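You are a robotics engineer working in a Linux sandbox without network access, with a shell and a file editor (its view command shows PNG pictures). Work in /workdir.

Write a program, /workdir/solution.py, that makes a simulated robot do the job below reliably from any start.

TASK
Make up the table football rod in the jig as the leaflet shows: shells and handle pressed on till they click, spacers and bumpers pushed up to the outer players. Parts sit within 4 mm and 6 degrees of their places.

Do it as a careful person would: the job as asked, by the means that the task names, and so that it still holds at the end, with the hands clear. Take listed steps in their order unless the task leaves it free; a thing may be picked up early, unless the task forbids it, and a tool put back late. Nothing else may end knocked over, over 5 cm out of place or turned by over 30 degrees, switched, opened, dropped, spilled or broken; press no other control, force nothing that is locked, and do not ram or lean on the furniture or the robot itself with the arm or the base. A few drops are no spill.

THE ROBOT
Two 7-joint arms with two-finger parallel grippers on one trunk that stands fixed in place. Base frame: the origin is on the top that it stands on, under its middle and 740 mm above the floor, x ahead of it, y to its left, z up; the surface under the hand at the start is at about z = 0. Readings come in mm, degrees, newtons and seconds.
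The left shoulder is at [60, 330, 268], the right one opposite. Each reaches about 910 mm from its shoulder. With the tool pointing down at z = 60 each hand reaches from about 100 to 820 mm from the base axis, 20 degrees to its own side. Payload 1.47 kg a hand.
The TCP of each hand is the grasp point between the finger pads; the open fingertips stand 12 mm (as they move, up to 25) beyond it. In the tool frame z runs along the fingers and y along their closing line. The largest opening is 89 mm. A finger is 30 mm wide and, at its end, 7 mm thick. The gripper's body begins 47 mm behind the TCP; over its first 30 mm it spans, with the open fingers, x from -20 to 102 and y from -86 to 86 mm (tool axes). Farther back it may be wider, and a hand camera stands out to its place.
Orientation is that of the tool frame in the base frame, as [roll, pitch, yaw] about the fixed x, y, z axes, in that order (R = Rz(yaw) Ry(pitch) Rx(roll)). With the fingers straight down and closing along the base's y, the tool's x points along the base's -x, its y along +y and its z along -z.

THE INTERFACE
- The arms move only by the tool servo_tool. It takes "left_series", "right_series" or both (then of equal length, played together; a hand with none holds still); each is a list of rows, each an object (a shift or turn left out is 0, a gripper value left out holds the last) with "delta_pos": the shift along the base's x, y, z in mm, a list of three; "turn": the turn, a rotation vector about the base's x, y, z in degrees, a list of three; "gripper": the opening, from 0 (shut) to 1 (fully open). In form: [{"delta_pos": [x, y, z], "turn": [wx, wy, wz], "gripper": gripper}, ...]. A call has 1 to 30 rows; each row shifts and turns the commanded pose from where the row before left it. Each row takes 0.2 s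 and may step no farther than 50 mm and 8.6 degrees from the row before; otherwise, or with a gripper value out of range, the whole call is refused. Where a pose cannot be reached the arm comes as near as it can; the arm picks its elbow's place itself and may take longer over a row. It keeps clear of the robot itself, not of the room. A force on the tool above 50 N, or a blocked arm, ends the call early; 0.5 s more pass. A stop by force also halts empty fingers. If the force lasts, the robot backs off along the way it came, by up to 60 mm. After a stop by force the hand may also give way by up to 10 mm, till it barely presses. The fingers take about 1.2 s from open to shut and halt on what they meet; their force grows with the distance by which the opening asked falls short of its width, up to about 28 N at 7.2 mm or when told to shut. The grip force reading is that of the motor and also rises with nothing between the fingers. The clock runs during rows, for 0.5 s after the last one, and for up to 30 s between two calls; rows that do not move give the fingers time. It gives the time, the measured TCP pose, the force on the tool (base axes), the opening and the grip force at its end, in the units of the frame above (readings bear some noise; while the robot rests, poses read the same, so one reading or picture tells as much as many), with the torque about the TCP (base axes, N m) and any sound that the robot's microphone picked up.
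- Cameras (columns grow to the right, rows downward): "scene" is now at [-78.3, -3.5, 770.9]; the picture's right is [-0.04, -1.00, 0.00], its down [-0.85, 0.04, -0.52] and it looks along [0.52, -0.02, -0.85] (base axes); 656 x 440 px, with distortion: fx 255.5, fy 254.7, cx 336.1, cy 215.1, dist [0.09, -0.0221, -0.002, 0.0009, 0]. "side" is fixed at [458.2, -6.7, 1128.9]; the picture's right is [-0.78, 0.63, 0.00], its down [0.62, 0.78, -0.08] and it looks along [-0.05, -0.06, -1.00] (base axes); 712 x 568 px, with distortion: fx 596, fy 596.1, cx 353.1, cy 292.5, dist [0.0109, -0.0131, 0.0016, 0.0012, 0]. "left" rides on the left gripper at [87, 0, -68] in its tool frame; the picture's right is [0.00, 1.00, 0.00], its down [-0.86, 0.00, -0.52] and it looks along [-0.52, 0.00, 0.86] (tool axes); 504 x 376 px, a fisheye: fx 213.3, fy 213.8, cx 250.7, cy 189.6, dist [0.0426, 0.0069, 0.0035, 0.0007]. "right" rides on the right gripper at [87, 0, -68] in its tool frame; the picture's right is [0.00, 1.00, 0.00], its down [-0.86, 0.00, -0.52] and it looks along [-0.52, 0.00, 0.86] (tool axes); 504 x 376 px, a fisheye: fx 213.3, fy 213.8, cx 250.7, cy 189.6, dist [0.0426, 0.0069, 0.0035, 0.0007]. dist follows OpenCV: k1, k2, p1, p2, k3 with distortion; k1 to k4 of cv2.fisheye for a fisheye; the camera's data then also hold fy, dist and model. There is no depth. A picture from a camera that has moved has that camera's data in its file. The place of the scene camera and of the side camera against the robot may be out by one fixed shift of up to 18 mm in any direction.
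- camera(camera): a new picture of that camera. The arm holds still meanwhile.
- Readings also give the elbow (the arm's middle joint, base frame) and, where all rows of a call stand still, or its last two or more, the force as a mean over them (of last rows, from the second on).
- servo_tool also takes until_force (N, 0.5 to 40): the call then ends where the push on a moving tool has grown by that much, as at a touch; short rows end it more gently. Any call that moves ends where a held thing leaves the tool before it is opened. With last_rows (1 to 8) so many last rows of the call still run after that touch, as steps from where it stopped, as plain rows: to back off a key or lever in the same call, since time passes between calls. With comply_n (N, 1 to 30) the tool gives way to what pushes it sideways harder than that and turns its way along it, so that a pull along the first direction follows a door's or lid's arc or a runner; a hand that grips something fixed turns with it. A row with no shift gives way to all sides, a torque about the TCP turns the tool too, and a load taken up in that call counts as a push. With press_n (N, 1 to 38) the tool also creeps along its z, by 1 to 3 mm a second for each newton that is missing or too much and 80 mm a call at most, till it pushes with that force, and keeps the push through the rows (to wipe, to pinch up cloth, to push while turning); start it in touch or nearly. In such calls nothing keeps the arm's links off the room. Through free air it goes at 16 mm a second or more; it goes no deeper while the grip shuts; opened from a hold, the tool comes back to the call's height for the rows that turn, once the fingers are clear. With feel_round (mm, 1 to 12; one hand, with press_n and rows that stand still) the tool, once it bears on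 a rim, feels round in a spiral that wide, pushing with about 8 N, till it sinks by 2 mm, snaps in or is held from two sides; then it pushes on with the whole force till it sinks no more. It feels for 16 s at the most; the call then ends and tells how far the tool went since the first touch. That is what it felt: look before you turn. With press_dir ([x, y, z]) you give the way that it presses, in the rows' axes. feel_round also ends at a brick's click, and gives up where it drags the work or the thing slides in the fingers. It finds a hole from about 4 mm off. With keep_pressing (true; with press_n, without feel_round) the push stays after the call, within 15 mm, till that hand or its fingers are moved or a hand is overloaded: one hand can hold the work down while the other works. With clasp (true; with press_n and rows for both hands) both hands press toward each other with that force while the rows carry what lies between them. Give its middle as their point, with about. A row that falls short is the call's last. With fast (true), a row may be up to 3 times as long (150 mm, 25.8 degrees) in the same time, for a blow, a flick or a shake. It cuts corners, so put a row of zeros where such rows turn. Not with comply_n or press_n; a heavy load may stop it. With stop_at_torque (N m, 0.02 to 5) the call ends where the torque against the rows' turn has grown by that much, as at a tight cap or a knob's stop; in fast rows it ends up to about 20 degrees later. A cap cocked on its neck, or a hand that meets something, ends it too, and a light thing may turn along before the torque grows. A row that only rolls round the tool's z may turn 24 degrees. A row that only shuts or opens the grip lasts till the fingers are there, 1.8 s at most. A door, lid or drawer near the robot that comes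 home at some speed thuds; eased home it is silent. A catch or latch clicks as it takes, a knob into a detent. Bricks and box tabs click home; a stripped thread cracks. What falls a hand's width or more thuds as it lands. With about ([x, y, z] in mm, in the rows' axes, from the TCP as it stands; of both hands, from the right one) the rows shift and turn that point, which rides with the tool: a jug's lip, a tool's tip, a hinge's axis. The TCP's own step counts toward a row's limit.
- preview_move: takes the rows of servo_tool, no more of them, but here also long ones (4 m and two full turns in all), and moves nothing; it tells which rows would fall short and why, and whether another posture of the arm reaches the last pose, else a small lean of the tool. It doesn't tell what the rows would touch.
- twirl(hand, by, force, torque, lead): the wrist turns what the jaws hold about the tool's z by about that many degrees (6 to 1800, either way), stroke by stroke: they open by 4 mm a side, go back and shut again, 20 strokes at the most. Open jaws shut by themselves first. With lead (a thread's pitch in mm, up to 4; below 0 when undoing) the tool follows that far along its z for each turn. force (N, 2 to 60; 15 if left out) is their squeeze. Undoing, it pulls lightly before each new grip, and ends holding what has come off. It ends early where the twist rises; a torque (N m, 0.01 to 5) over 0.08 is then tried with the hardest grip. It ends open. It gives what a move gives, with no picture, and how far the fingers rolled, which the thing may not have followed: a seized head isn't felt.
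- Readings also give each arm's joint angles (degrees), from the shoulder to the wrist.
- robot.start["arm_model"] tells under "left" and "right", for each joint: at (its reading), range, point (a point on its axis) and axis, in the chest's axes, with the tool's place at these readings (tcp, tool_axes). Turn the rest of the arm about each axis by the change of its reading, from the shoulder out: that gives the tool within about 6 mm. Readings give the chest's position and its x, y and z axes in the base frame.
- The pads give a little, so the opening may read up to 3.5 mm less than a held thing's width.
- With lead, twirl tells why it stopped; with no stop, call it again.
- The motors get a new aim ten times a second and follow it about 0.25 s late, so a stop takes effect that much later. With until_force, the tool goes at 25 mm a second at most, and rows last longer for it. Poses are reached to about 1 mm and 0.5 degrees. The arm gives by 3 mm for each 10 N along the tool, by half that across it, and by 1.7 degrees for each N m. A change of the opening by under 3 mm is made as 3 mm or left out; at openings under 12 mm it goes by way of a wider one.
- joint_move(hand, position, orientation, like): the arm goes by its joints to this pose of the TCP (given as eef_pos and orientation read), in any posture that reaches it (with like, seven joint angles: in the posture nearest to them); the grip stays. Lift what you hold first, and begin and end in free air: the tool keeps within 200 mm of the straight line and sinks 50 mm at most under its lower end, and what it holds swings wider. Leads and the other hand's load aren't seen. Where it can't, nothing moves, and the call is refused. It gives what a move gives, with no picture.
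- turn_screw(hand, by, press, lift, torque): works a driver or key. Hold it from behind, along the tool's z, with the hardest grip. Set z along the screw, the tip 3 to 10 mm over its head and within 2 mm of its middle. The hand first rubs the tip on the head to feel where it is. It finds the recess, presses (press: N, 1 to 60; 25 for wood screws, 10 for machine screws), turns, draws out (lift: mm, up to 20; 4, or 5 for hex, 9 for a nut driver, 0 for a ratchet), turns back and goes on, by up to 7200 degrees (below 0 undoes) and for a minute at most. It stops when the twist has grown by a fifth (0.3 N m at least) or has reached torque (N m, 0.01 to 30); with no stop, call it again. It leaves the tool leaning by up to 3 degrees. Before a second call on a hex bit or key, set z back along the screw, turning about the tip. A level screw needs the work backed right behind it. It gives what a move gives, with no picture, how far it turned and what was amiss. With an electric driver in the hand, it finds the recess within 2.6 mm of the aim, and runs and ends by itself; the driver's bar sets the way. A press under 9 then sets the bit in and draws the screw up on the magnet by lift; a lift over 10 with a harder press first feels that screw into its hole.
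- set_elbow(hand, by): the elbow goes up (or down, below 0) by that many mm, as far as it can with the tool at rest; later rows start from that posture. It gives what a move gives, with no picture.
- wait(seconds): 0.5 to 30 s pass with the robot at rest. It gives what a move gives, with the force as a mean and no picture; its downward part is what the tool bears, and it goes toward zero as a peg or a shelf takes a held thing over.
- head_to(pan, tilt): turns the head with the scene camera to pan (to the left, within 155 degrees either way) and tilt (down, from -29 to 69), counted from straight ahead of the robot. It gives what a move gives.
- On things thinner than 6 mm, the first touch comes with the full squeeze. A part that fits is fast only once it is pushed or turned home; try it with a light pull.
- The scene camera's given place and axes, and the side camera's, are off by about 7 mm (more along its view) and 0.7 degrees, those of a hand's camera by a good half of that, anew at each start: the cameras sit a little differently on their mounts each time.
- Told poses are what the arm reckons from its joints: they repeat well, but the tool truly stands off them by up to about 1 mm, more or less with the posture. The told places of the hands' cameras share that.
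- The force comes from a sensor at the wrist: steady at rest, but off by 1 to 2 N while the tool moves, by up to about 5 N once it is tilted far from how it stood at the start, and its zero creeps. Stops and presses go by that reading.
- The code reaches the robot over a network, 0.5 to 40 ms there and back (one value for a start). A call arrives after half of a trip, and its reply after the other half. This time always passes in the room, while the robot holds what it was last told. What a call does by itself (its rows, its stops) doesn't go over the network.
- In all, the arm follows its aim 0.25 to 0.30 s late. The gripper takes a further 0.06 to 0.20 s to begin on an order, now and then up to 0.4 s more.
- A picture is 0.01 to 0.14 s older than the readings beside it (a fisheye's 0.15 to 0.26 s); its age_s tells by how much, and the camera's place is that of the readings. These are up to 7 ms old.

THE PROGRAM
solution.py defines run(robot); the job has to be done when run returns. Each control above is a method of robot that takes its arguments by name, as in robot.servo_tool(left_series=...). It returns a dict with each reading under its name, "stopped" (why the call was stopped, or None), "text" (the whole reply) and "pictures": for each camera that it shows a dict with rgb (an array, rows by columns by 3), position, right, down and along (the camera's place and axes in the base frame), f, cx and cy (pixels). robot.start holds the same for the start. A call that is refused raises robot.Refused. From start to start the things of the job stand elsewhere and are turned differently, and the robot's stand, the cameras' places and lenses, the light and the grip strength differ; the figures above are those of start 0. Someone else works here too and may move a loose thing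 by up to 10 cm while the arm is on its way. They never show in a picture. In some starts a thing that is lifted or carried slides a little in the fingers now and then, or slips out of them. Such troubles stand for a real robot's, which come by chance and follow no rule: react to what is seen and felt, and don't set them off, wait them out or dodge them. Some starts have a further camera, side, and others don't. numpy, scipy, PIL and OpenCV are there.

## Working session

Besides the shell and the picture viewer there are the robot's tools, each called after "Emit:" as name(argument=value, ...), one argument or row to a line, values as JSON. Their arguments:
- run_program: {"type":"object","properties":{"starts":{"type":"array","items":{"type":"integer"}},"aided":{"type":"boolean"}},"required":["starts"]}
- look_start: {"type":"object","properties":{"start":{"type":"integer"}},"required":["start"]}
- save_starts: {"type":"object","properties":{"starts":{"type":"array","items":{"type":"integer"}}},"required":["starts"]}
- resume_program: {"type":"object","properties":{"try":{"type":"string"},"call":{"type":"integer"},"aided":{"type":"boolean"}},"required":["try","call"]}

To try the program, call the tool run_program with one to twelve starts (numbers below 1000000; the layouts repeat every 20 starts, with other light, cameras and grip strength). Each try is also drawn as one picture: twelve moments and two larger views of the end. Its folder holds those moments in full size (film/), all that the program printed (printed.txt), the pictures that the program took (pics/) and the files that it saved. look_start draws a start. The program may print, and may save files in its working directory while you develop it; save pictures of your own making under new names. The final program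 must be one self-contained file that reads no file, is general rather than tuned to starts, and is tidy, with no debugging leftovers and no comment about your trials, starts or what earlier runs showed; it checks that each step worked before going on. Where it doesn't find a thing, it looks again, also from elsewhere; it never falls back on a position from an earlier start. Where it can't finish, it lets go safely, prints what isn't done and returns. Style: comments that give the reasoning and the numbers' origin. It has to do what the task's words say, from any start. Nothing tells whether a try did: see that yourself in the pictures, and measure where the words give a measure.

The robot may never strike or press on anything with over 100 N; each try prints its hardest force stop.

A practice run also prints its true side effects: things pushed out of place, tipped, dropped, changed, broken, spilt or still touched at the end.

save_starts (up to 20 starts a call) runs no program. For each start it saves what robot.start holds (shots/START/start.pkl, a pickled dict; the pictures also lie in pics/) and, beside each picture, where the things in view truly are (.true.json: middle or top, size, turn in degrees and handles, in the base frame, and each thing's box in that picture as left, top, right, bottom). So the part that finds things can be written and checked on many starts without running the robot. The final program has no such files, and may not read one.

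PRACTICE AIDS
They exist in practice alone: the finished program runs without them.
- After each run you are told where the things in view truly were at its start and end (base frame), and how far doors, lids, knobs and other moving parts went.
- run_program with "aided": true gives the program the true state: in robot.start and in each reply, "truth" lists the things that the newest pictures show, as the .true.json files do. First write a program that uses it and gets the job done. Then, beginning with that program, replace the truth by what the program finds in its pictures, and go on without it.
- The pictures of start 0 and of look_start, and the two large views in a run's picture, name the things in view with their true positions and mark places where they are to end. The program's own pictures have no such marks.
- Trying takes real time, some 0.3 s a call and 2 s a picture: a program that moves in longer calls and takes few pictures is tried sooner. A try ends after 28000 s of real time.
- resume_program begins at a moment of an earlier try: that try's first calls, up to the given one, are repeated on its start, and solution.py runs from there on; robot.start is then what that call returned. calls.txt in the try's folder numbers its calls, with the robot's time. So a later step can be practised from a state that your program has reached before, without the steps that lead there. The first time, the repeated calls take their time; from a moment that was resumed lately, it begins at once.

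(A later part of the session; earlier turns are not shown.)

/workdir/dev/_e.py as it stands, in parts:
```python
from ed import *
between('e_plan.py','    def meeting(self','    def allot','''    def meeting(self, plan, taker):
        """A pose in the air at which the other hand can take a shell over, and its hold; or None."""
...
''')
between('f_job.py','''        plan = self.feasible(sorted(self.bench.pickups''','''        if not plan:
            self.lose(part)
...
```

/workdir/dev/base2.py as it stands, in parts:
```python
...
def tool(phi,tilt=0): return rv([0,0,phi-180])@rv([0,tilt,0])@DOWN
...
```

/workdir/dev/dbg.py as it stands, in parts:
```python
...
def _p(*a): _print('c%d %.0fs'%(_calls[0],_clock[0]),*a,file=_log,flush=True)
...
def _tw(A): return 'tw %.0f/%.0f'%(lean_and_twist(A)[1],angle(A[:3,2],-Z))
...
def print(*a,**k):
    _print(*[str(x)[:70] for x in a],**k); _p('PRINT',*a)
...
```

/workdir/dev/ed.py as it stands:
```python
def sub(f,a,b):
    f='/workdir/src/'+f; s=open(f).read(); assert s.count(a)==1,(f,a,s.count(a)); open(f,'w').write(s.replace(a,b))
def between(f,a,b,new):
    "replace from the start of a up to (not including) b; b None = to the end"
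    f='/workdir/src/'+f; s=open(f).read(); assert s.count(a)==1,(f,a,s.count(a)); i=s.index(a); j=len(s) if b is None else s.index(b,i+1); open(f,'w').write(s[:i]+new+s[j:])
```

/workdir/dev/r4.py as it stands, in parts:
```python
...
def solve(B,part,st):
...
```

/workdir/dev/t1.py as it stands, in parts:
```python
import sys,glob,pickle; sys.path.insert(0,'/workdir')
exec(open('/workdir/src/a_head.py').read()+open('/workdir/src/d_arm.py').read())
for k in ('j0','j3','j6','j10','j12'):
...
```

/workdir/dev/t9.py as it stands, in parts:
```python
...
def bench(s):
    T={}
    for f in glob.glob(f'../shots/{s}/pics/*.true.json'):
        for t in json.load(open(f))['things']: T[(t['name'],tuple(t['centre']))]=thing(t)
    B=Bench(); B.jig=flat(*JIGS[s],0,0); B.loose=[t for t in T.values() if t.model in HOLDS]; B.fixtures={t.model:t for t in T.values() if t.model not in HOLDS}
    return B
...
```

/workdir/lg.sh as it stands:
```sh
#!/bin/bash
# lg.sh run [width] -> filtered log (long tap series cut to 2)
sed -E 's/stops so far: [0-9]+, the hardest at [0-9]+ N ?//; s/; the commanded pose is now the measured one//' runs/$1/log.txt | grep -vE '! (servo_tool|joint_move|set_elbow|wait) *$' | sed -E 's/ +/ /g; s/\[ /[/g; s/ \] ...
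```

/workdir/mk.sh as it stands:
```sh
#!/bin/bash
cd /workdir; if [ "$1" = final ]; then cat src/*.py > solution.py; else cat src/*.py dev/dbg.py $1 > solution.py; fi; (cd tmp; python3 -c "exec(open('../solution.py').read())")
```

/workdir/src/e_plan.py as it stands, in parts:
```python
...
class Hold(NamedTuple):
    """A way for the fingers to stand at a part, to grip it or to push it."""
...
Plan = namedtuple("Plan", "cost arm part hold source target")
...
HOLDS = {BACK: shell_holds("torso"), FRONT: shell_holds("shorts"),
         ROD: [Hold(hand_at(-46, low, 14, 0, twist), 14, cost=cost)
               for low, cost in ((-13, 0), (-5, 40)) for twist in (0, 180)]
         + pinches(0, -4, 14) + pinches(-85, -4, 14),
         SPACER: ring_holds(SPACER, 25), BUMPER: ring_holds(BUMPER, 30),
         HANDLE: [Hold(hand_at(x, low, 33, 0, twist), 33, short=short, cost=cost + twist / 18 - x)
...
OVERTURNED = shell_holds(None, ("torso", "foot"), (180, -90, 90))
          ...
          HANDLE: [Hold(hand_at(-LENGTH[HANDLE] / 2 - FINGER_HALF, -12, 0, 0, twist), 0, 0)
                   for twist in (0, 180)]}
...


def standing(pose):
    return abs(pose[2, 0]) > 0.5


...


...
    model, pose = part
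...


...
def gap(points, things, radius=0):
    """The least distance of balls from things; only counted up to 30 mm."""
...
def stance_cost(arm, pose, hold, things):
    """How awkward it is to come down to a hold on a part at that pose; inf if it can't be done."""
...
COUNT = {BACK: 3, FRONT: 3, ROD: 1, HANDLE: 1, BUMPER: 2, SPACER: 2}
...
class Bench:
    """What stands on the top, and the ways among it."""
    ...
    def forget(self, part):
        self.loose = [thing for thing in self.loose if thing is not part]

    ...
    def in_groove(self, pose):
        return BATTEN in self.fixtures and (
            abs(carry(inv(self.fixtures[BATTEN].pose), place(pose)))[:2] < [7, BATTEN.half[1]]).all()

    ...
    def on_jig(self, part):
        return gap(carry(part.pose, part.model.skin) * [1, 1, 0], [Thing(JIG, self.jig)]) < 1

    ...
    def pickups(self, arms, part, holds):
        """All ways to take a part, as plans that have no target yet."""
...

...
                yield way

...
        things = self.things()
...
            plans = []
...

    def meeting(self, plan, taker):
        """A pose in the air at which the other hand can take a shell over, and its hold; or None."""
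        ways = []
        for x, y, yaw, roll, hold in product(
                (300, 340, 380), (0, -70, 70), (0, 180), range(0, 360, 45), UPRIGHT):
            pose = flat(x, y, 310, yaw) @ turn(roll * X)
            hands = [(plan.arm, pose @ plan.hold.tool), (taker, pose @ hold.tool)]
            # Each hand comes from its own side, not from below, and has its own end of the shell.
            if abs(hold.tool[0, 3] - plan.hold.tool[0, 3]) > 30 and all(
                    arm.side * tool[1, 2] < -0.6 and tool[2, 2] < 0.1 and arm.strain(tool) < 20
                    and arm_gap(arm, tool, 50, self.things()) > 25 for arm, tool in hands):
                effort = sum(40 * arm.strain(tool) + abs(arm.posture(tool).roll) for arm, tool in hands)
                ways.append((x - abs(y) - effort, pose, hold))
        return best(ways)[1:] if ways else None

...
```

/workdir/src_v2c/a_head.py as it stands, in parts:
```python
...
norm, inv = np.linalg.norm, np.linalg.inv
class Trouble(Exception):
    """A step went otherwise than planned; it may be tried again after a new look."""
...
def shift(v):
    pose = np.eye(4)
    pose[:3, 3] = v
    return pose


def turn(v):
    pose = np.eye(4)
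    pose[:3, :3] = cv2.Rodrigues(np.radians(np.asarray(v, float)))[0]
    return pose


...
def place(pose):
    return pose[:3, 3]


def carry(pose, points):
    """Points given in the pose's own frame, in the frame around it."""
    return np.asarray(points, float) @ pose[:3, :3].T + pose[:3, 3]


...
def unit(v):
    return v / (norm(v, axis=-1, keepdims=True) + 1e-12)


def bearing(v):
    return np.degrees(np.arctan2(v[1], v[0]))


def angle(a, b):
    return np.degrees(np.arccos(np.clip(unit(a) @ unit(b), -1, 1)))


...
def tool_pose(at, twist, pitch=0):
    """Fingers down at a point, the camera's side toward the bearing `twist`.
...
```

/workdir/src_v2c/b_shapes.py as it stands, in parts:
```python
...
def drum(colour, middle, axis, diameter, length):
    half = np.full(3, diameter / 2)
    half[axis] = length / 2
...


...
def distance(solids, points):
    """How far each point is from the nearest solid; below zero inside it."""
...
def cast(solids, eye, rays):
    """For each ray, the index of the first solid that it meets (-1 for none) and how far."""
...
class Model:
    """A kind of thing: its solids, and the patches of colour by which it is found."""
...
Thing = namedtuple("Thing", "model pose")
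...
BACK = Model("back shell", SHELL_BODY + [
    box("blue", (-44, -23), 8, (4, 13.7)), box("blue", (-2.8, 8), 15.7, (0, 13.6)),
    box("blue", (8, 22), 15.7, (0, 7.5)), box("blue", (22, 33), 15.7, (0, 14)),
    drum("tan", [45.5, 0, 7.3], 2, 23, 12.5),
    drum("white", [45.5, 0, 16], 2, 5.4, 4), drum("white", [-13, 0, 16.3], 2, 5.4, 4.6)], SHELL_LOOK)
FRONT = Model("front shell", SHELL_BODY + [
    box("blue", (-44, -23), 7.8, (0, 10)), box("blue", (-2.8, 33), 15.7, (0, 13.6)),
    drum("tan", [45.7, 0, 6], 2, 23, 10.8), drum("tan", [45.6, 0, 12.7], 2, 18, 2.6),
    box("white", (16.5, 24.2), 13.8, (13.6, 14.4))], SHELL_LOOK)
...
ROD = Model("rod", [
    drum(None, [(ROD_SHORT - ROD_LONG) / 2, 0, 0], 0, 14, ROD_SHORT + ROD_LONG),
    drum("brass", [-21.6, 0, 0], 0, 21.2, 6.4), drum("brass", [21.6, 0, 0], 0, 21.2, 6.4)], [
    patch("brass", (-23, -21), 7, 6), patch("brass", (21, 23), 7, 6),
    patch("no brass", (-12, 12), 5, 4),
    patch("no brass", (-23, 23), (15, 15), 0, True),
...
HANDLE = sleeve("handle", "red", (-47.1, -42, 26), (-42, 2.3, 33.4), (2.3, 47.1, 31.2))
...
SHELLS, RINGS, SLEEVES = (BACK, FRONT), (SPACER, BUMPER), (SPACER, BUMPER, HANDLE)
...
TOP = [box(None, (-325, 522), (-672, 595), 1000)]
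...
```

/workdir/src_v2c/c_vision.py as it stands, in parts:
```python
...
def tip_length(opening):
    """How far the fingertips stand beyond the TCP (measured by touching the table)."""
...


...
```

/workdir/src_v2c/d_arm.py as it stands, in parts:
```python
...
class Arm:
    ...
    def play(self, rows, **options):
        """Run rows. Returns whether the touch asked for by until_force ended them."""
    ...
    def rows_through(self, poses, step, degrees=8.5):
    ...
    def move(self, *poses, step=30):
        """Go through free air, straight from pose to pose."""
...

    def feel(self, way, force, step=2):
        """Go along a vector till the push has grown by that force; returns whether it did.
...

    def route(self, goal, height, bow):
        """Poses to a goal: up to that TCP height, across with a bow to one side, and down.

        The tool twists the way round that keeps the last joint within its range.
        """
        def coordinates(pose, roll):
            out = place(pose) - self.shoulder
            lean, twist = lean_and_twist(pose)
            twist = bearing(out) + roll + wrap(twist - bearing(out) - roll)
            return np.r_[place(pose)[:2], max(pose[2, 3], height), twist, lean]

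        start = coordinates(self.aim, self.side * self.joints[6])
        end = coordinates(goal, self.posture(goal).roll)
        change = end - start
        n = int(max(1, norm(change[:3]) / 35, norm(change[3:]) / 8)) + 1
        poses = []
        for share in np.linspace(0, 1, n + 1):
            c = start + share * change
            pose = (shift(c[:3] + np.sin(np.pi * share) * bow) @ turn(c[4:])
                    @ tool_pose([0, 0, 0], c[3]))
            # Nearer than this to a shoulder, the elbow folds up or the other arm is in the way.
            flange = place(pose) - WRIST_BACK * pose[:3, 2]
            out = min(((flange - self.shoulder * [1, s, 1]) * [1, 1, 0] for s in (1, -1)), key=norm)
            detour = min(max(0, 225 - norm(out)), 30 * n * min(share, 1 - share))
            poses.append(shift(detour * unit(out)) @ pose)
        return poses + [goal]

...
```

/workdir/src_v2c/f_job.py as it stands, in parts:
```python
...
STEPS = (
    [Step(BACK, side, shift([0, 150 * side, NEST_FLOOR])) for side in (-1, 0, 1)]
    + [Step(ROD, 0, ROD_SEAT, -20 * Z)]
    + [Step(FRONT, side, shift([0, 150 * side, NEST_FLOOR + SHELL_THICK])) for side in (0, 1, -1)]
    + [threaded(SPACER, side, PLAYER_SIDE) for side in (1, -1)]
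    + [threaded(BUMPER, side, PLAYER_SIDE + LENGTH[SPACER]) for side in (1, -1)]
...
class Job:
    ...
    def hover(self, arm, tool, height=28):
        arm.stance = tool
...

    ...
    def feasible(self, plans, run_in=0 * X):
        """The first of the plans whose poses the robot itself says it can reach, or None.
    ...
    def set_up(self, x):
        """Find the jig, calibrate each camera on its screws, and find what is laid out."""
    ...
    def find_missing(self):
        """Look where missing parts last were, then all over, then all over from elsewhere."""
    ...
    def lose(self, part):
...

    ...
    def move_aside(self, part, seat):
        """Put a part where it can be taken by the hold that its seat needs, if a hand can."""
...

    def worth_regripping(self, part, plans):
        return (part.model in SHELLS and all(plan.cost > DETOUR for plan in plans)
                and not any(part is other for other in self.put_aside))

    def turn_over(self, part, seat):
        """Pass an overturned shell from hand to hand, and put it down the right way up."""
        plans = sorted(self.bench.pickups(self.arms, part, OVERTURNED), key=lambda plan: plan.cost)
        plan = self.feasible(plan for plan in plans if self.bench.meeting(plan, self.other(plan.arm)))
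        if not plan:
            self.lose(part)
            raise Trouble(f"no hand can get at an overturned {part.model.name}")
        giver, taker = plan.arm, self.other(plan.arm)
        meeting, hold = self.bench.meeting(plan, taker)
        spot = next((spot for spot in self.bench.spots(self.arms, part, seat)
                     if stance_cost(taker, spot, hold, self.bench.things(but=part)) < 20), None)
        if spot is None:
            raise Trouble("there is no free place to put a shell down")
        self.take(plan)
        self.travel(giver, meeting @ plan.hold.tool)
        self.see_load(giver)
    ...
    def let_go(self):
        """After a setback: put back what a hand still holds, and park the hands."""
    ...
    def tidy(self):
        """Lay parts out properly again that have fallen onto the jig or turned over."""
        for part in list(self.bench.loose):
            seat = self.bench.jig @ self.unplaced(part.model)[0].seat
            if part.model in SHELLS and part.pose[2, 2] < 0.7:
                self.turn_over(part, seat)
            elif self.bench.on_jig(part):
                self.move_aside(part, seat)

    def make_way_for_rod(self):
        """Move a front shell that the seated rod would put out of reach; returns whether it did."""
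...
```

```bash
cd /workdir/dev; cat > /tmp/e1.py <<'EOF'
from ed import *
sub('e_plan.py','''                   for twist in (0, 180)]}


def standing(pose):
    return abs(pose[2, 0]) > 0.5
''','''                   for twist in (0, 180)]}
# The shut fingers with the long edge of one tip on a point: they need the least room like this.
FINGERTIPS = [
    Hold(turn(yaw * Z) @ turn(lean * Y) @ tool_pose([-7, 0, tip_length(0)], twist), 0, 0)
    for yaw, lean, twist in product(range(0, 360, 30), (5, 25, 45), (-90, 90))]


def standing(pose):
    return abs(pose[2, 0]) > 0.5


def overturned(part):
    return part.model in SHELLS and part.pose[2, 2] < 0.7


def crests(part):
    """The points of a part's upper side that lie over the middles of its solids."""
    model, pose = part
    eyes = {tuple(carry(pose, solid.middle)[:2].round()) + (200,) for solid in model.solids}
    return [eye - cast(model.solids, carry(inv(pose), eye), -pose[2:3, :3])[1] * Z for eye in eyes]
''')
sub('e_plan.py','''    def meeting(self, plan, taker):''','''    def clearings(self, arms, part):
        """Level shifts, the shortest first, that take a part to where it is easy to pick up."""
        things, body = self.things(), carry(part.pose, part.model.skin)
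        holds = OVERTURNED if overturned(part) else HOLDS[part.model]
        rolls = part.model in SLEEVES and not standing(part.pose)
        for length, heading in product(range(30, 151, 30), range(0, 360, 180 if rolls else 30)):
            way = carry(turn((bearing(part.pose[:3, 0]) + heading) * Z), length * X)
            rooms = [gap(body + share * way, things) for share in np.linspace(0, 1, length // 10)]
            moved = Thing(part.model, shift(way) @ part.pose)
            if (rooms[-1] > 25 and min(rooms) > min(rooms[0], 2) - 1
                    and distance(TOP, carry(inv(self.jig), body + way)).max() < -30
                    and any(plan.cost < 70 for plan in self.pickups(arms, moved, holds))):
                yield way

    def drags(self, arms, part):
        """Ways to slide a part that is off the bench's list to a clearing, under a fingertip."""
        things = self.things()
        starts = [Plan(stance_cost(arm, shift(at), hold, things), arm, part, hold, shift(at), None)
                  for arm, hold, at in product(arms, FINGERTIPS, crests(part))]
        starts = [plan for plan in starts if plan.cost < np.inf]
        for way in self.clearings(arms, part) if starts else []:
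            plans = []
            for plan in starts:
                # Drawn along a line that misses its middle, a part swings round and stays behind.
                lever = abs(np.cross(place(plan.source) - place(part.pose), unit(way))[2])
                cost = max(stance_cost(plan.arm, shift(share * way) @ plan.source, plan.hold, things)
                           for share in (0.3, 0.6, 1))
                plans.append(plan._replace(cost=plan.cost + cost + 2 * lever,
                                           target=shift(way + lever * unit(way) / 2) @ plan.source))
            yield from sorted((p for p in plans if p.cost < np.inf), key=lambda plan: plan.cost)[:6]

    def meeting(self, plan, taker):''')
EOF
PYTHONPATH=. python3 /tmp/e1.py; cd ..; ./mk.sh; cat dev/lib.py | head -20
```

```text
import glob,pickle,json,os,time,sys
exec(''.join(open(f).read() for f in sorted(glob.glob('/workdir/src/*.py'))))
np.set_printoptions(precision=2,suppress=True,linewidth=200)
def save(n,im): cv2.imwrite('/workdir/tmp/'+n+'.png',np.ascontiguousarray(im[...,::-1]))
def loadv(f,mount=None):
    d=pickle.load(open(f,'rb')); v=View(d['pic'],d['pose'],d['opening'],d['mount'] if mount is None else mount); v.d=d; return v
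def draw(v,model,pose,im=None,f=3,reach=3):
    if im is None: im=cv2.resize((255*np.clip(v.tone/1.6,0,1)).astype(np.uint8),None,fx=f,fy=f,interpolation=cv2.INTER_CUBIC)
    P,uv,n,w=find_edges(model,pose,v,reach)
    for a,b,ww in zip(v.project(carry(pose,P)),uv,w):
        a=tuple(np.int32((a+.5)*f)); b=tuple(np.int32((b+.5)*f))
        if ww>.3: cv2.line(im,a,b,(255,255,0))
        cv2.circle(im,a,1,(0,255,0) if ww>.3 else (255,0,255),-1)
    return im
def crop(v,im,pose,w=420,h=420,f=3):
    c=v.project(place(pose))*f; return cv2.getRectSubPix(im,(w,h),(float(c[0]),float(c[1])))
def tile(I,n):
    while len(I)%n: I.append(I[0]*0)
    return np.vstack([np.hstack(I[i:i+n]) for i in range(0,len(I),n)])
def loadp(f,hand,mount):
```

View /workdir/runs/029_start50/film.png

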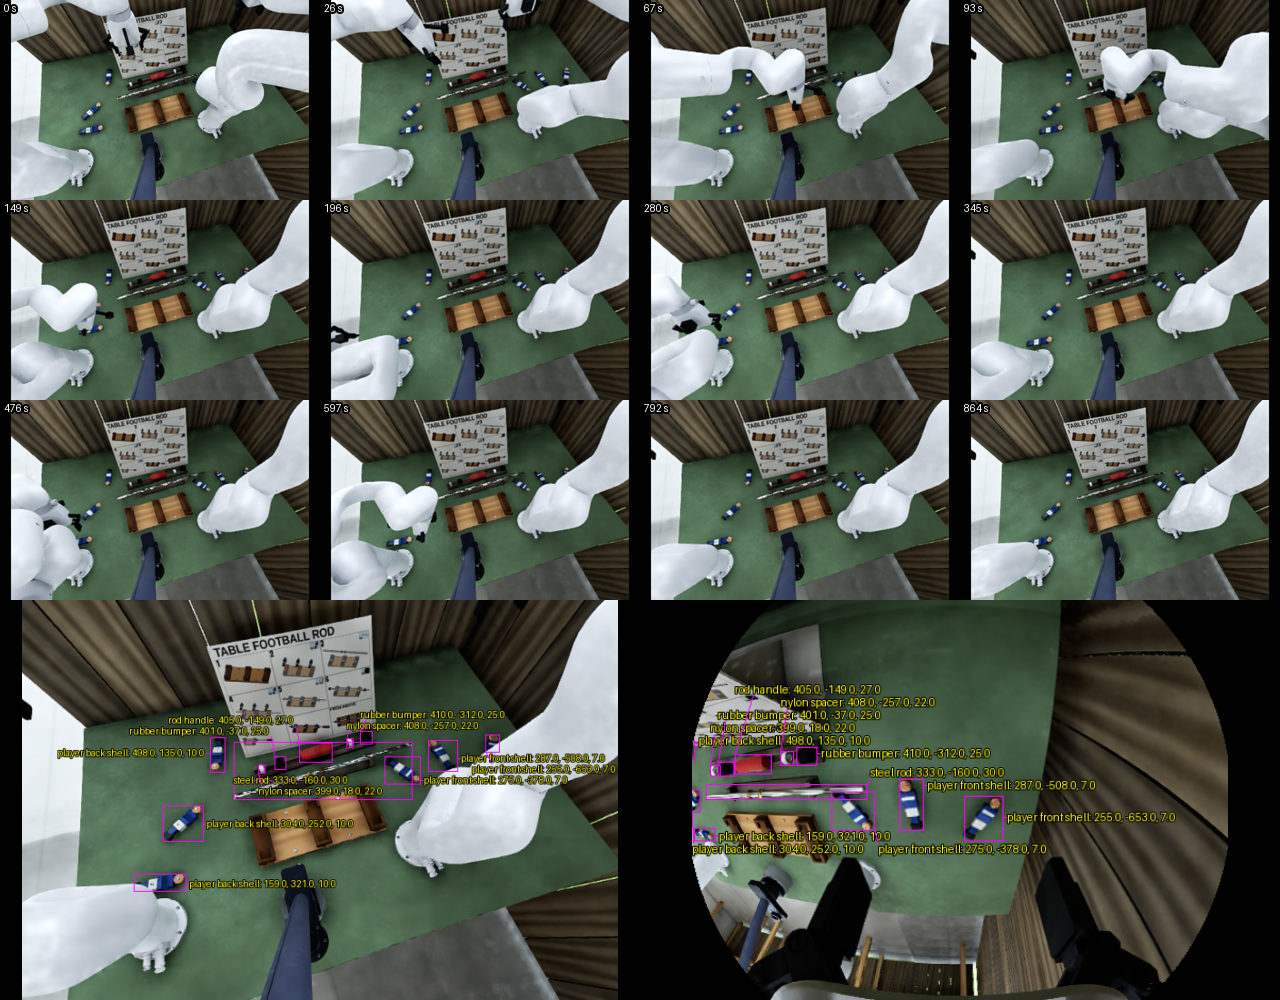

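```bash
cd /workdir/dev; cat > /tmp/e2.py <<'EOF'
from ed import *
sub('f_job.py','''    def worth_regripping(self, part, plans):''','''    def draw_out(self, part):
        """Slide a part that the jaws can't get round into the open, under a fingertip."""
        self.lose(part)
        plan = self.feasible(self.bench.drags(self.arms, part))
        if not plan:
            raise Trouble(f"no hand can get at a {part.model.name}")
        arm, way = plan.arm, place(plan.target) - place(plan.source)
        self.hover(arm, plan.source @ plan.hold.tool, 0, 20)
        if arm.feel(-26 * Z, 4):
            arm.play([{}] * 3 + arm.rows_through([shift(way) @ arm.aim], 5),
                     press_n=5, press_dir=(-Z).tolist())
            self.hints[-1] = Thing(part.model, shift(way) @ part.pose)
        arm.aim = arm.pose
        arm.move(shift(35 * Z) @ arm.aim, step=12)
        self.find_missing()

    def worth_regripping(self, part, plans):''')
sub('f_job.py','''self.hover(arm, plan.source @ plan.hold.tool, 0, 20)''','''self.hover(arm, shift(20 * Z) @ plan.source @ plan.hold.tool, 0)''')
sub('f_job.py','''        if not plan:
            self.lose(part)
            raise Trouble(f"no hand can get at an overturned {part.model.name}")
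''','''        if not plan:
            self.draw_out(part)
            raise Trouble(f"an overturned {part.model.name} was out of the jaws' reach")
''')
sub('f_job.py','''        if not plan:
            self.lose(part)
            raise Trouble(f"no hand can bring {step.name} to its place")
''','''        if not plan:
            self.draw_out(part)
            raise Trouble(f"no hand could bring {step.name} from where it lay")
''')
sub('f_job.py','if part.model in SHELLS and part.pose[2, 2] < 0.7:','if overturned(part):')
sub('e_plan.py','''        rolls = part.model in SLEEVES and not standing(part.pose)
''','''        rolls = part.model not in SHELLS and not standing(part.pose)
''')
sub('e_plan.py','''        things = self.things()
        starts = [Plan(''','''        if part.model is ROD or (part.model in SLEEVES and self.in_groove(part.pose)):
            return
        things = self.things()
        starts = [Plan(''')
EOF
PYTHONPATH=. python3 /tmp/e2.py; cd ..; ./mk.sh
cat > dev/r5.py <<'EOF'
# planner on shells moved by the "someone"
from r4 import *
REAL=Thing(Model('real',[drum(None,[60,y,50],2,130,100) for y in(-330,330)]+[drum(None,[0,0,40],2,92,80)]),np.eye(4))
def moved(k):
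    rng=np.random.default_rng(k); s=int(rng.integers(20)); B=bench(s); i=[0,0,1,2,4,5,6][k%7]; st=STEPS[i]; m=st.model
    for x in STEPS[:i]:
        B.placed[x]=Thing(x.model,B.jig@x.seat); c=[t for t in B.loose if t.model is x.model]; B.forget(c[rng.integers(len(c))])
    c=[t for t in B.loose if t.model is m]; old=c[rng.integers(len(c))]; B.forget(old)
    while 1:
        p=shift(carry(turn(rng.uniform(0,360)*Z),rng.uniform(50,100)*X))@old.pose; body=carry(p,m.skin)
        if gap(body,[REAL]+B.things()[1:])>3 and distance(TOP,carry(inv(B.jig),body)).max()<0: break
    part=Thing(m,p); B.loose.append(part); return s,B,part,st
def full(B,part,st):
    r=solve(B,part,st)
    if r[:2]=='no':
        B.forget(part); t=time.time(); p=next(B.drags(arms,part),None)
        return (r+' NODRAG','') if p is None else (r+' drag','%s cost %.0f way %s lean %.0f %.0fs'%(p.arm.name,p.cost,(place(p.target)-place(p.source))[:2].round(),angle(p.hold.tool[:3,2],-Z),time.time()-t))
    return r,''
def one5(k):
    s,B,part,st=(scene if FALL else moved)(k); m,p=part; body=carry(p,m.skin)
    nearby=[t.model.name for t in B.things(part) if gap(body,[t])<25]
    if not nearby and p[0,3]>180: return 'open',''
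    r,x=full(B,part,st)
    return r,'L%d %s %s/%.0f up %s %s %s'%(s,m.name[:2],place(p)[:2].round(),bearing(p[:3,0]),p[2,:3].round(1),nearby,x)
if __name__=='__main__':
    FALL=sys.argv[1]=='f'; A=sys.argv[2:]
    K=range(int(A[0])) if len(A)==1 else list(map(int,A))
    with Pool(2) as P: O=P.map(one5,K,1)
    import collections; print(collections.Counter(o[0] for o in O).most_common())
    for k,o in zip(K,O):
        if o[0][:2]=='no': print(k,*o)
EOF
cd dev; time OMP_NUM_THREADS=1 timeout 550 python3 r5.py m 500
```

```text
[('open', 355), ('direct', 81), ('aside', 45), ('no pick drag', 19)]
11 no pick drag L2 fr [ 184. -355.]/-113 up [0. 0. 1.] ['stand', 'rod'] right cost 76 way [ 40. -53.] lean 25 2s
19 no pick drag L11 fr [ 242. -373.]/-137 up [0. 0. 1.] ['rod'] right cost 132 way [ 48. -51.] lean 45 3s
20 no pick drag L17 fr [ 274. -403.]/155 up [0. 0. 1.] ['walls'] right cost 63 way [32. 22.] lean 5 3s
42 no pick drag L1 ba [ 46. 200.]/32 up [0. 0. 1.] ['stand'] left cost 54 way [  2. -61.] lean 25 3s
57 no pick drag L1 ba [ 42. 183.]/32 up [0. 0. 1.] [] left cost 56 way [ 17. -27.] lean 25 4s
67 no pick drag L15 fr [ 172. -277.]/59 up [0. 0. 1.] ['stand', 'rod', 'jig'] right cost 80 way [ 58. -35.] lean 25 2s
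85 no pick drag L14 ba [111. 431.]/157 up [0. 0. 1.] ['stand'] left cost 55 way [30.  4.] lean 25 4s
107 no pick drag L2 ba [ 73. 236.]/-10 up [0. 0. 1.] ['stand'] left cost 86 way [ 51. -43.] lean 25 3s
110 no pick drag L11 fr [ 119. -398.]/-137 up [0. 0. 1.] ['stand'] right cost 168 way [ 18. -78.] lean 45 1s
117 no pick drag L2 fr [ 179. -287.]/-113 up [0. 0. 1.] ['stand', 'rod', 'jig'] right cost 137 way [  19. -154.] lean 25 3s
187 no pick drag L11 fr [ 106. -436.]/-137 up [0. 0. 1.] ['stand'] right cost 66 way [-10. -32.] lean 25 3s
229 no pick drag L10 fr [ 249. -301.]/-149 up [0. 0. 1.] ['rod rest', 'rod', 'jig'] right cost 48 way [   2. -126.] lean 5 6s
300 no pick drag L0 fr [ 250. -337.]/107 up [0. 0. 1.] ['rod', 'jig'] right cost 351 way [ -30. -128.] lean 5 2s
330 no pick drag L10 ba [579.  93.]/165 up [0. 0. 1.] ['leaflet'] left cost 56 way [ 8. 30.] lean 25 4s
365 no pick drag L1 ba [156. 245.]/32 up [0. 0. 1.] [] left cost 50 way [25. 16.] lean 25 6s
374 no pick drag L15 ba [176. 371.]/105 up [0. 0. 1.] ['stand'] left cost 54 way [ 22. -22.] lean 25 5s
429 no pick drag L1 ba [ 69. 182.]/32 up [0. 0. 1.] [] left cost 52 way [-14. -27.] lean 25 5s
460 no pick drag L4 fr [ 259. -347.]/-64 up [0. 0. 1.] ['rod'] right cost 114 way [79. -6.] lean 5 2s
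461 no pick drag L19 fr [ 255. -233.]/47 up [0. 0. 1.] ['rod', 'jig'] left cost 90 way [  32. -105.] lean 5 4s
real	3m3.154s
user	5m55.886s
sys	0m0.141s
```

```bash
cd /workdir
cat >> dev/dbg.py <<'EOF'
_dr=Bench.drags
def _drags(self,arms,part):
    for p in _dr(self,arms,part):
        _p(' DRAG?',p.arm.name,part.model.name,place(part.pose),'cost %.0f'%p.cost,'at',place(p.source),'way',place(p.target)-place(p.source),_tw(p.source@p.hold.tool)); yield p
Bench.drags=_drags
EOF
cat > dev/dragx.py <<'EOF'

def _work(self):
    self.let_go(); self.set_up(400); self.hints.clear(); COUNT[HANDLE]=0
    self.find_missing()
    parts=sorted([t for t in self.bench.loose if t.model is BACK],key=lambda t:t.pose[0,3])[:2]+sorted([t for t in self.bench.loose if t.model is FRONT],key=lambda t:-t.pose[1,3])[:2]
    ALL=list(FINGERTIPS)
    for part,lean in zip(parts,(None,45,5,25)):
        FINGERTIPS[:]=[h for h in ALL if lean is None or abs(angle(h.tool[:3,2],-Z)-lean)<1]
        try: self.draw_out(part)
        except Trouble as t: print(t); self.let_go()
Job.work=_work
EOF
./mk.sh dev/dragx.py
```

```text
(no output)
```

Emit:
resume_program(
  try="029_start50",
  call=99,
  aided=true,
)

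```text
start 50: the program ran to its end; ended at 431 s after 138 calls; force stops 0; side effects: none; picture: runs/030_start50/film.png
truly, at the start (base frame, mm): player back shell middle [202.0, 264.0, 10.0], turned 174.0 degrees; player back shell middle [304.0, 252.0, 10.0], turned -147.0 degrees; player back shell middle [498.0, 135.0, 10.0], turned 75.0 degrees; steel rod middle [333.0, -160.0, 30.0], turned 1.0 degrees; nylon spacer middle [399.0, 18.0, 22.0], turned 92.0 degrees; rubber bumper middle [401.0, -37.0, 25.0], turned 92.0 degrees; nylon spacer middle [408.0, -257.0, 22.0], turned 92.0 degrees; rubber bumper middle [410.0, -312.0, 25.0], turned 92.0 degrees; player front shell middle [275.0, -378.0, 7.0], turned 121.0 degrees; player front shell middle [287.0, -508.0, 7.0], turned -83.0 degrees; player front shell middle [255.0, -653.0, 7.0], turned -121.0 degrees; rod handle middle [405.0, -149.0, 27.0], turned -88.0 degrees; leaflet middle [552.0, -156.0, 133.0], turned -92.0 degrees; grooved batten middle [405.0, -147.0, 6.0], turned -88.0 degrees; rod rest middle [334.0, -157.0, 16.0], turned -89.0 degrees
truly, at the end (base frame, mm): player back shell middle [189.0, 316.0, 10.0], turned 174.0 degrees; player back shell middle [320.0, 227.0, 10.0], turned -147.0 degrees; player back shell middle [498.0, 135.0, 10.0], turned 75.0 degrees; steel rod middle [333.0, -160.0, 30.0], turned 1.0 degrees; nylon spacer middle [399.0, 18.0, 22.0], turned 92.0 degrees; rubber bumper middle [401.0, -37.0, 25.0], turned 92.0 degrees; nylon spacer middle [408.0, -257.0, 22.0], turned 92.0 degrees; rubber bumper middle [410.0, -312.0, 25.0], turned 92.0 degrees; player front shell middle [252.0, -393.0, 7.0], turned 121.0 degrees; player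 front shell middle [317.0, -504.0, 7.0], turned -82.0 degrees; player front shell middle [255.0, -653.0, 7.0], turned -121.0 degrees; rod handle middle [405.0, -149.0, 27.0], turned -88.0 degrees
Not done, or not made sure of: the right back shell, the middle back s
```

```bash
cd /workdir; ./mk.sh; ./lg.sh 030_start50 200
```

```text
c68 seen lea bat rod fr[287 -509]/8:1.00 fr[255 -653]/-32:0.99 ba[161 320]/-98:0.98 ba[306 252]/-58:0.97 fr[276 -378]/-149:0.96 ba[499 134]/164:0.95 fr[668 -337]/42:0.52 fr[669 -280]/-37:0.44 ro[332 -
c68 DRAG? left back [160.5 320.2 0] cost 95 at [160 318 13.6] way [30.8 -4.5 0] tw 60/45
c74 feel draw_out l [0 0 -26] -> True went [0.3 -0.4 -20.4] at [171 311.4 35.5] F [0.1 -0.1 0.2] g 0.0
c85 STUDY back [22, 23, 24] [191.3 315.7 0] -> ba [189.8 315.6 -0.2] up [0 0 1] err [0.8 -0.3 -0.7] 0.4 tilt 0
c85 DRAG? left back [306.1 252.2 0] cost 90 at [330 214 18] way [15.9 -25.5 0] tw 120/45
c91 feel draw_out l [0 0 -26] -> True went [0.5 -0.4 -20.4] at [341.2 219.8 39.9] F [0.5 -0.1 0.2] g 0.0
c101 STUDY back [25, 26, 27] [322 226.7 0] -> ba [321.1 226.7 0.3] up [0 0.1 1] err [0.7 -0.4 -0.2] 0.1 tilt 0
c101 DRAG? right front [275.6 -377.8 0] cost 10 at [304 -361 10] way [-25.8 -15.3 0] tw -90/5
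c109 feel draw_out r [0 0 -26] -> True went [0.3 -0.3 -16.5] at [299.5 -361.3 38.5] F [-0.2 -0.1 0.8] g 0.0
c119 STUDY front [28, 29, 30] [249.8 -393.1 0] -> fr [251.5 -392.8 -0.8] up [0 0 1] err [-0.5 0.2 -0.6] -0.1 tilt 0
c119 DRAG? right front [287.3 -508.8 0] cost 50 at [307 -506 14.4] way [29.8 4 0] tw 90/25
c125 feel draw_out r [0 0 -26] -> True went [0.5 -0.5 -21.6] at [311.5 -506.5 38] F [-0.4 -0.4 0.5] g 0.0
c135 STUDY front [31, 32, 33] [317.1 -504.7 0] -> fr [317.2 -504.1 -0.1] up [0 0 1] err [0.1 0 0.1] -0.3 tilt 0
c138 PRINT Not done, or not made sure of: the right back, the middle back shell, the left back shell, the rod, the middle front shell, the left front shell, the right front shell, the left spacer, the
c138 END real 355 cpu 40
```

```bash
cd /workdir/dev; cat > /tmp/e3.py <<'EOF'
from ed import *
sub('e_plan.py','target=shift(way + lever * unit(way) / 2) @ plan.source','target=shift(way) @ plan.source')
EOF
PYTHONPATH=. python3 /tmp/e3.py; cat drop.py; time OMP_NUM_THREADS=1 timeout 550 python3 r5.py f 300 | cut -c1-170
```

```text
# ---- practice only: let parts fall on purpose, to test the recovery
_rng=[None]; _todo=[]
_hover=Job.hover
def _hv(self,arm,tool,height=28):
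    if _rng[0] is None:
        _rng[0]=np.random.default_rng(int(abs(sum(arm.robot.start['left_eef_pos']))*10+arm.robot.start['pictures']['left']['f']*100))
        _todo.extend([SPACER,BUMPER,HANDLE]+[[BACK,FRONT,ROD][_rng[0].integers(3)]])
    if arm.load and arm.load.model in _todo and _sys._getframe(1).f_code.co_name=='bring' and _rng[0].random()<1/len(self.unplaced(arm.load.model)):
        _todo.remove(arm.load.model)
        rows=arm.rows_through(self.bench.route(arm,shift(height*Z)@tool),35)
        k=0 if _rng[0].random()<.3 else int(_rng[0].integers(len(rows)))
        rows=[dict(r) for r in rows[:k+3]] if k else [{},{},{}]
        rows[k]['gripper']=(arm.opening+9)/89
        _p('DROP',arm.load.model.name,'row',k)
        arm.note(arm.robot.servo_tool(**{arm.name+'_series':rows[-30:]})); arm.aim=arm.pose
        arm.play([{}]*3); arm.grip(0); arm.play([{}]*5)
        _p('  truth',[(np.array(x['centre']),x['yaw'],x['tilt']) for x in _truth[0] if _KEY[arm.load.model] in x['name']],'hand',place(arm.pose))
        raise Trouble('dropped on purpose')
    _hover(self,arm,tool,height)
Job.hover=_hv
def print(*a,**k): _p('PRINT',*a); (_print(*a) if not str(a[0]).startswith('Setback') else 0)
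[('open', 174), ('over', 77), ('direct', 32), ('no over drag', 7), ('aside', 6), ('no pick drag', 2), ('no pick NODRAG', 1), ('no meet drag', 1)]
11 no over drag L2 fr [ 210. -343.]/25 up [ 0.  0. -1.] ['stand', 'rod'] right cost 91 way [ -5. -60.] lean 25 3s
28 no pick NODRAG L13 ba [312. 196.]/119 up [0.  0.4 0.9] ['rod', 'jig'] 
47 no over drag L1 fr [ 239. -362.]/72 up [ 0.  0. -1.] ['rod'] right cost 62 way [  6. -29.] lean 25 6s
107 no over drag L2 ba [337. 232.]/28 up [ 0.  0. -1.] ['rod'] left cost 10 way [80. 42.] lean 5 8s
117 no over drag L2 fr [ 216. -316.]/-109 up [ 0.  0. -1.] ['rod'] right cost 112 way [ 40. -45.] lean 25 2s
127 no over drag L10 ba [474.  61.]/-149 up [0.  1.  0.2] ['leaflet', 'batten', 'spacer'] left cost 50 way [29. 52.] lean 5 14s
150 no pick drag L10 fr [ 223. -698.]/-63 up [0. 0. 1.] ['walls'] right cost 31 way [16. 25.] lean 5 3s
207 no over drag L2 fr [ 191. -259.]/-57 up [0.6 0.7 0.4] ['back shell', 'rod', 'jig'] right cost 50 way [   8. -150.] lean 25 6s
229 no pick drag L10 fr [ 287. -301.]/125 up [0.2 0.3 0.9] ['rod rest', 'back shell', 'jig'] right cost 19 way [  6. -60.] lean 5 13s
232 no meet drag L12 ba [425. 158.]/100 up [-0.1  1.  -0. ] ['batten', 'spacer', 'bumper'] left cost 18 way [-20. 118.] lean 5 17s
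260 no over drag L18 ba [591. 119.]/26 up [0. 1. 0.] ['leaflet'] left cost 50 way [17. 25.] lean 25 8s
real	1m30.349s
user	2m58.229s
sys	0m0.095s
```

```bash
cd /workdir/dev; cat > /tmp/e4.py <<'EOF'
from ed import *
between('f_job.py','    def draw_out(self, part):','    def worth_regripping','''    def draw_out(self, part):
        """Slide a part that the jaws can't get round into the open, under a fingertip.

        This always ends as a setback, so that the work starts afresh from a look at the part.
        """
        self.lose(part)
        plan = self.feasible(self.bench.drags(self.arms, part))
        if plan:
            arm, way = plan.arm, place(plan.target) - place(plan.source)
            self.hover(arm, shift(20 * Z) @ plan.source @ plan.hold.tool, 0)
            if arm.feel(-26 * Z, 4):
                arm.wipe(way)
                self.hints[-1] = Thing(part.model, shift(way) @ part.pose)
            arm.move(shift(35 * Z) @ arm.aim, step=12)
        raise Trouble(f"no hand could fetch a {part.model.name} from where it lay")

''')
sub('d_arm.py','''    def route(self, goal, height, bow):''','''    def wipe(self, way):
        """From a touch, go along a level vector; the 5 N on what is touched take it along."""
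        rows = self.rows_through([shift(way) @ self.aim], 6)
        self.play([{}] * 3 + rows, press_n=5, press_dir=(-Z).tolist())
        self.aim = self.pose

    def route(self, goal, height, bow):''')
sub('f_job.py','''            self.draw_out(part)
            raise Trouble(f"an overturned {part.model.name} was out of the jaws' reach")
''','''            self.draw_out(part)
''')
sub('f_job.py','''            self.draw_out(part)
            raise Trouble(f"no hand could bring {step.name} from where it lay")
''','''            self.draw_out(part)
''')
sub('f_job.py','''            elif self.bench.on_jig(part):
                self.move_aside(part, seat)
''','''            elif self.bench.on_jig(part):
                if not self.move_aside(part, seat) and part.model in SHELLS:
                    self.draw_out(part)
''')
EOF
PYTHONPATH=. python3 /tmp/e4.py; cd ..; ./mk.sh
```

```text
(no output)
```

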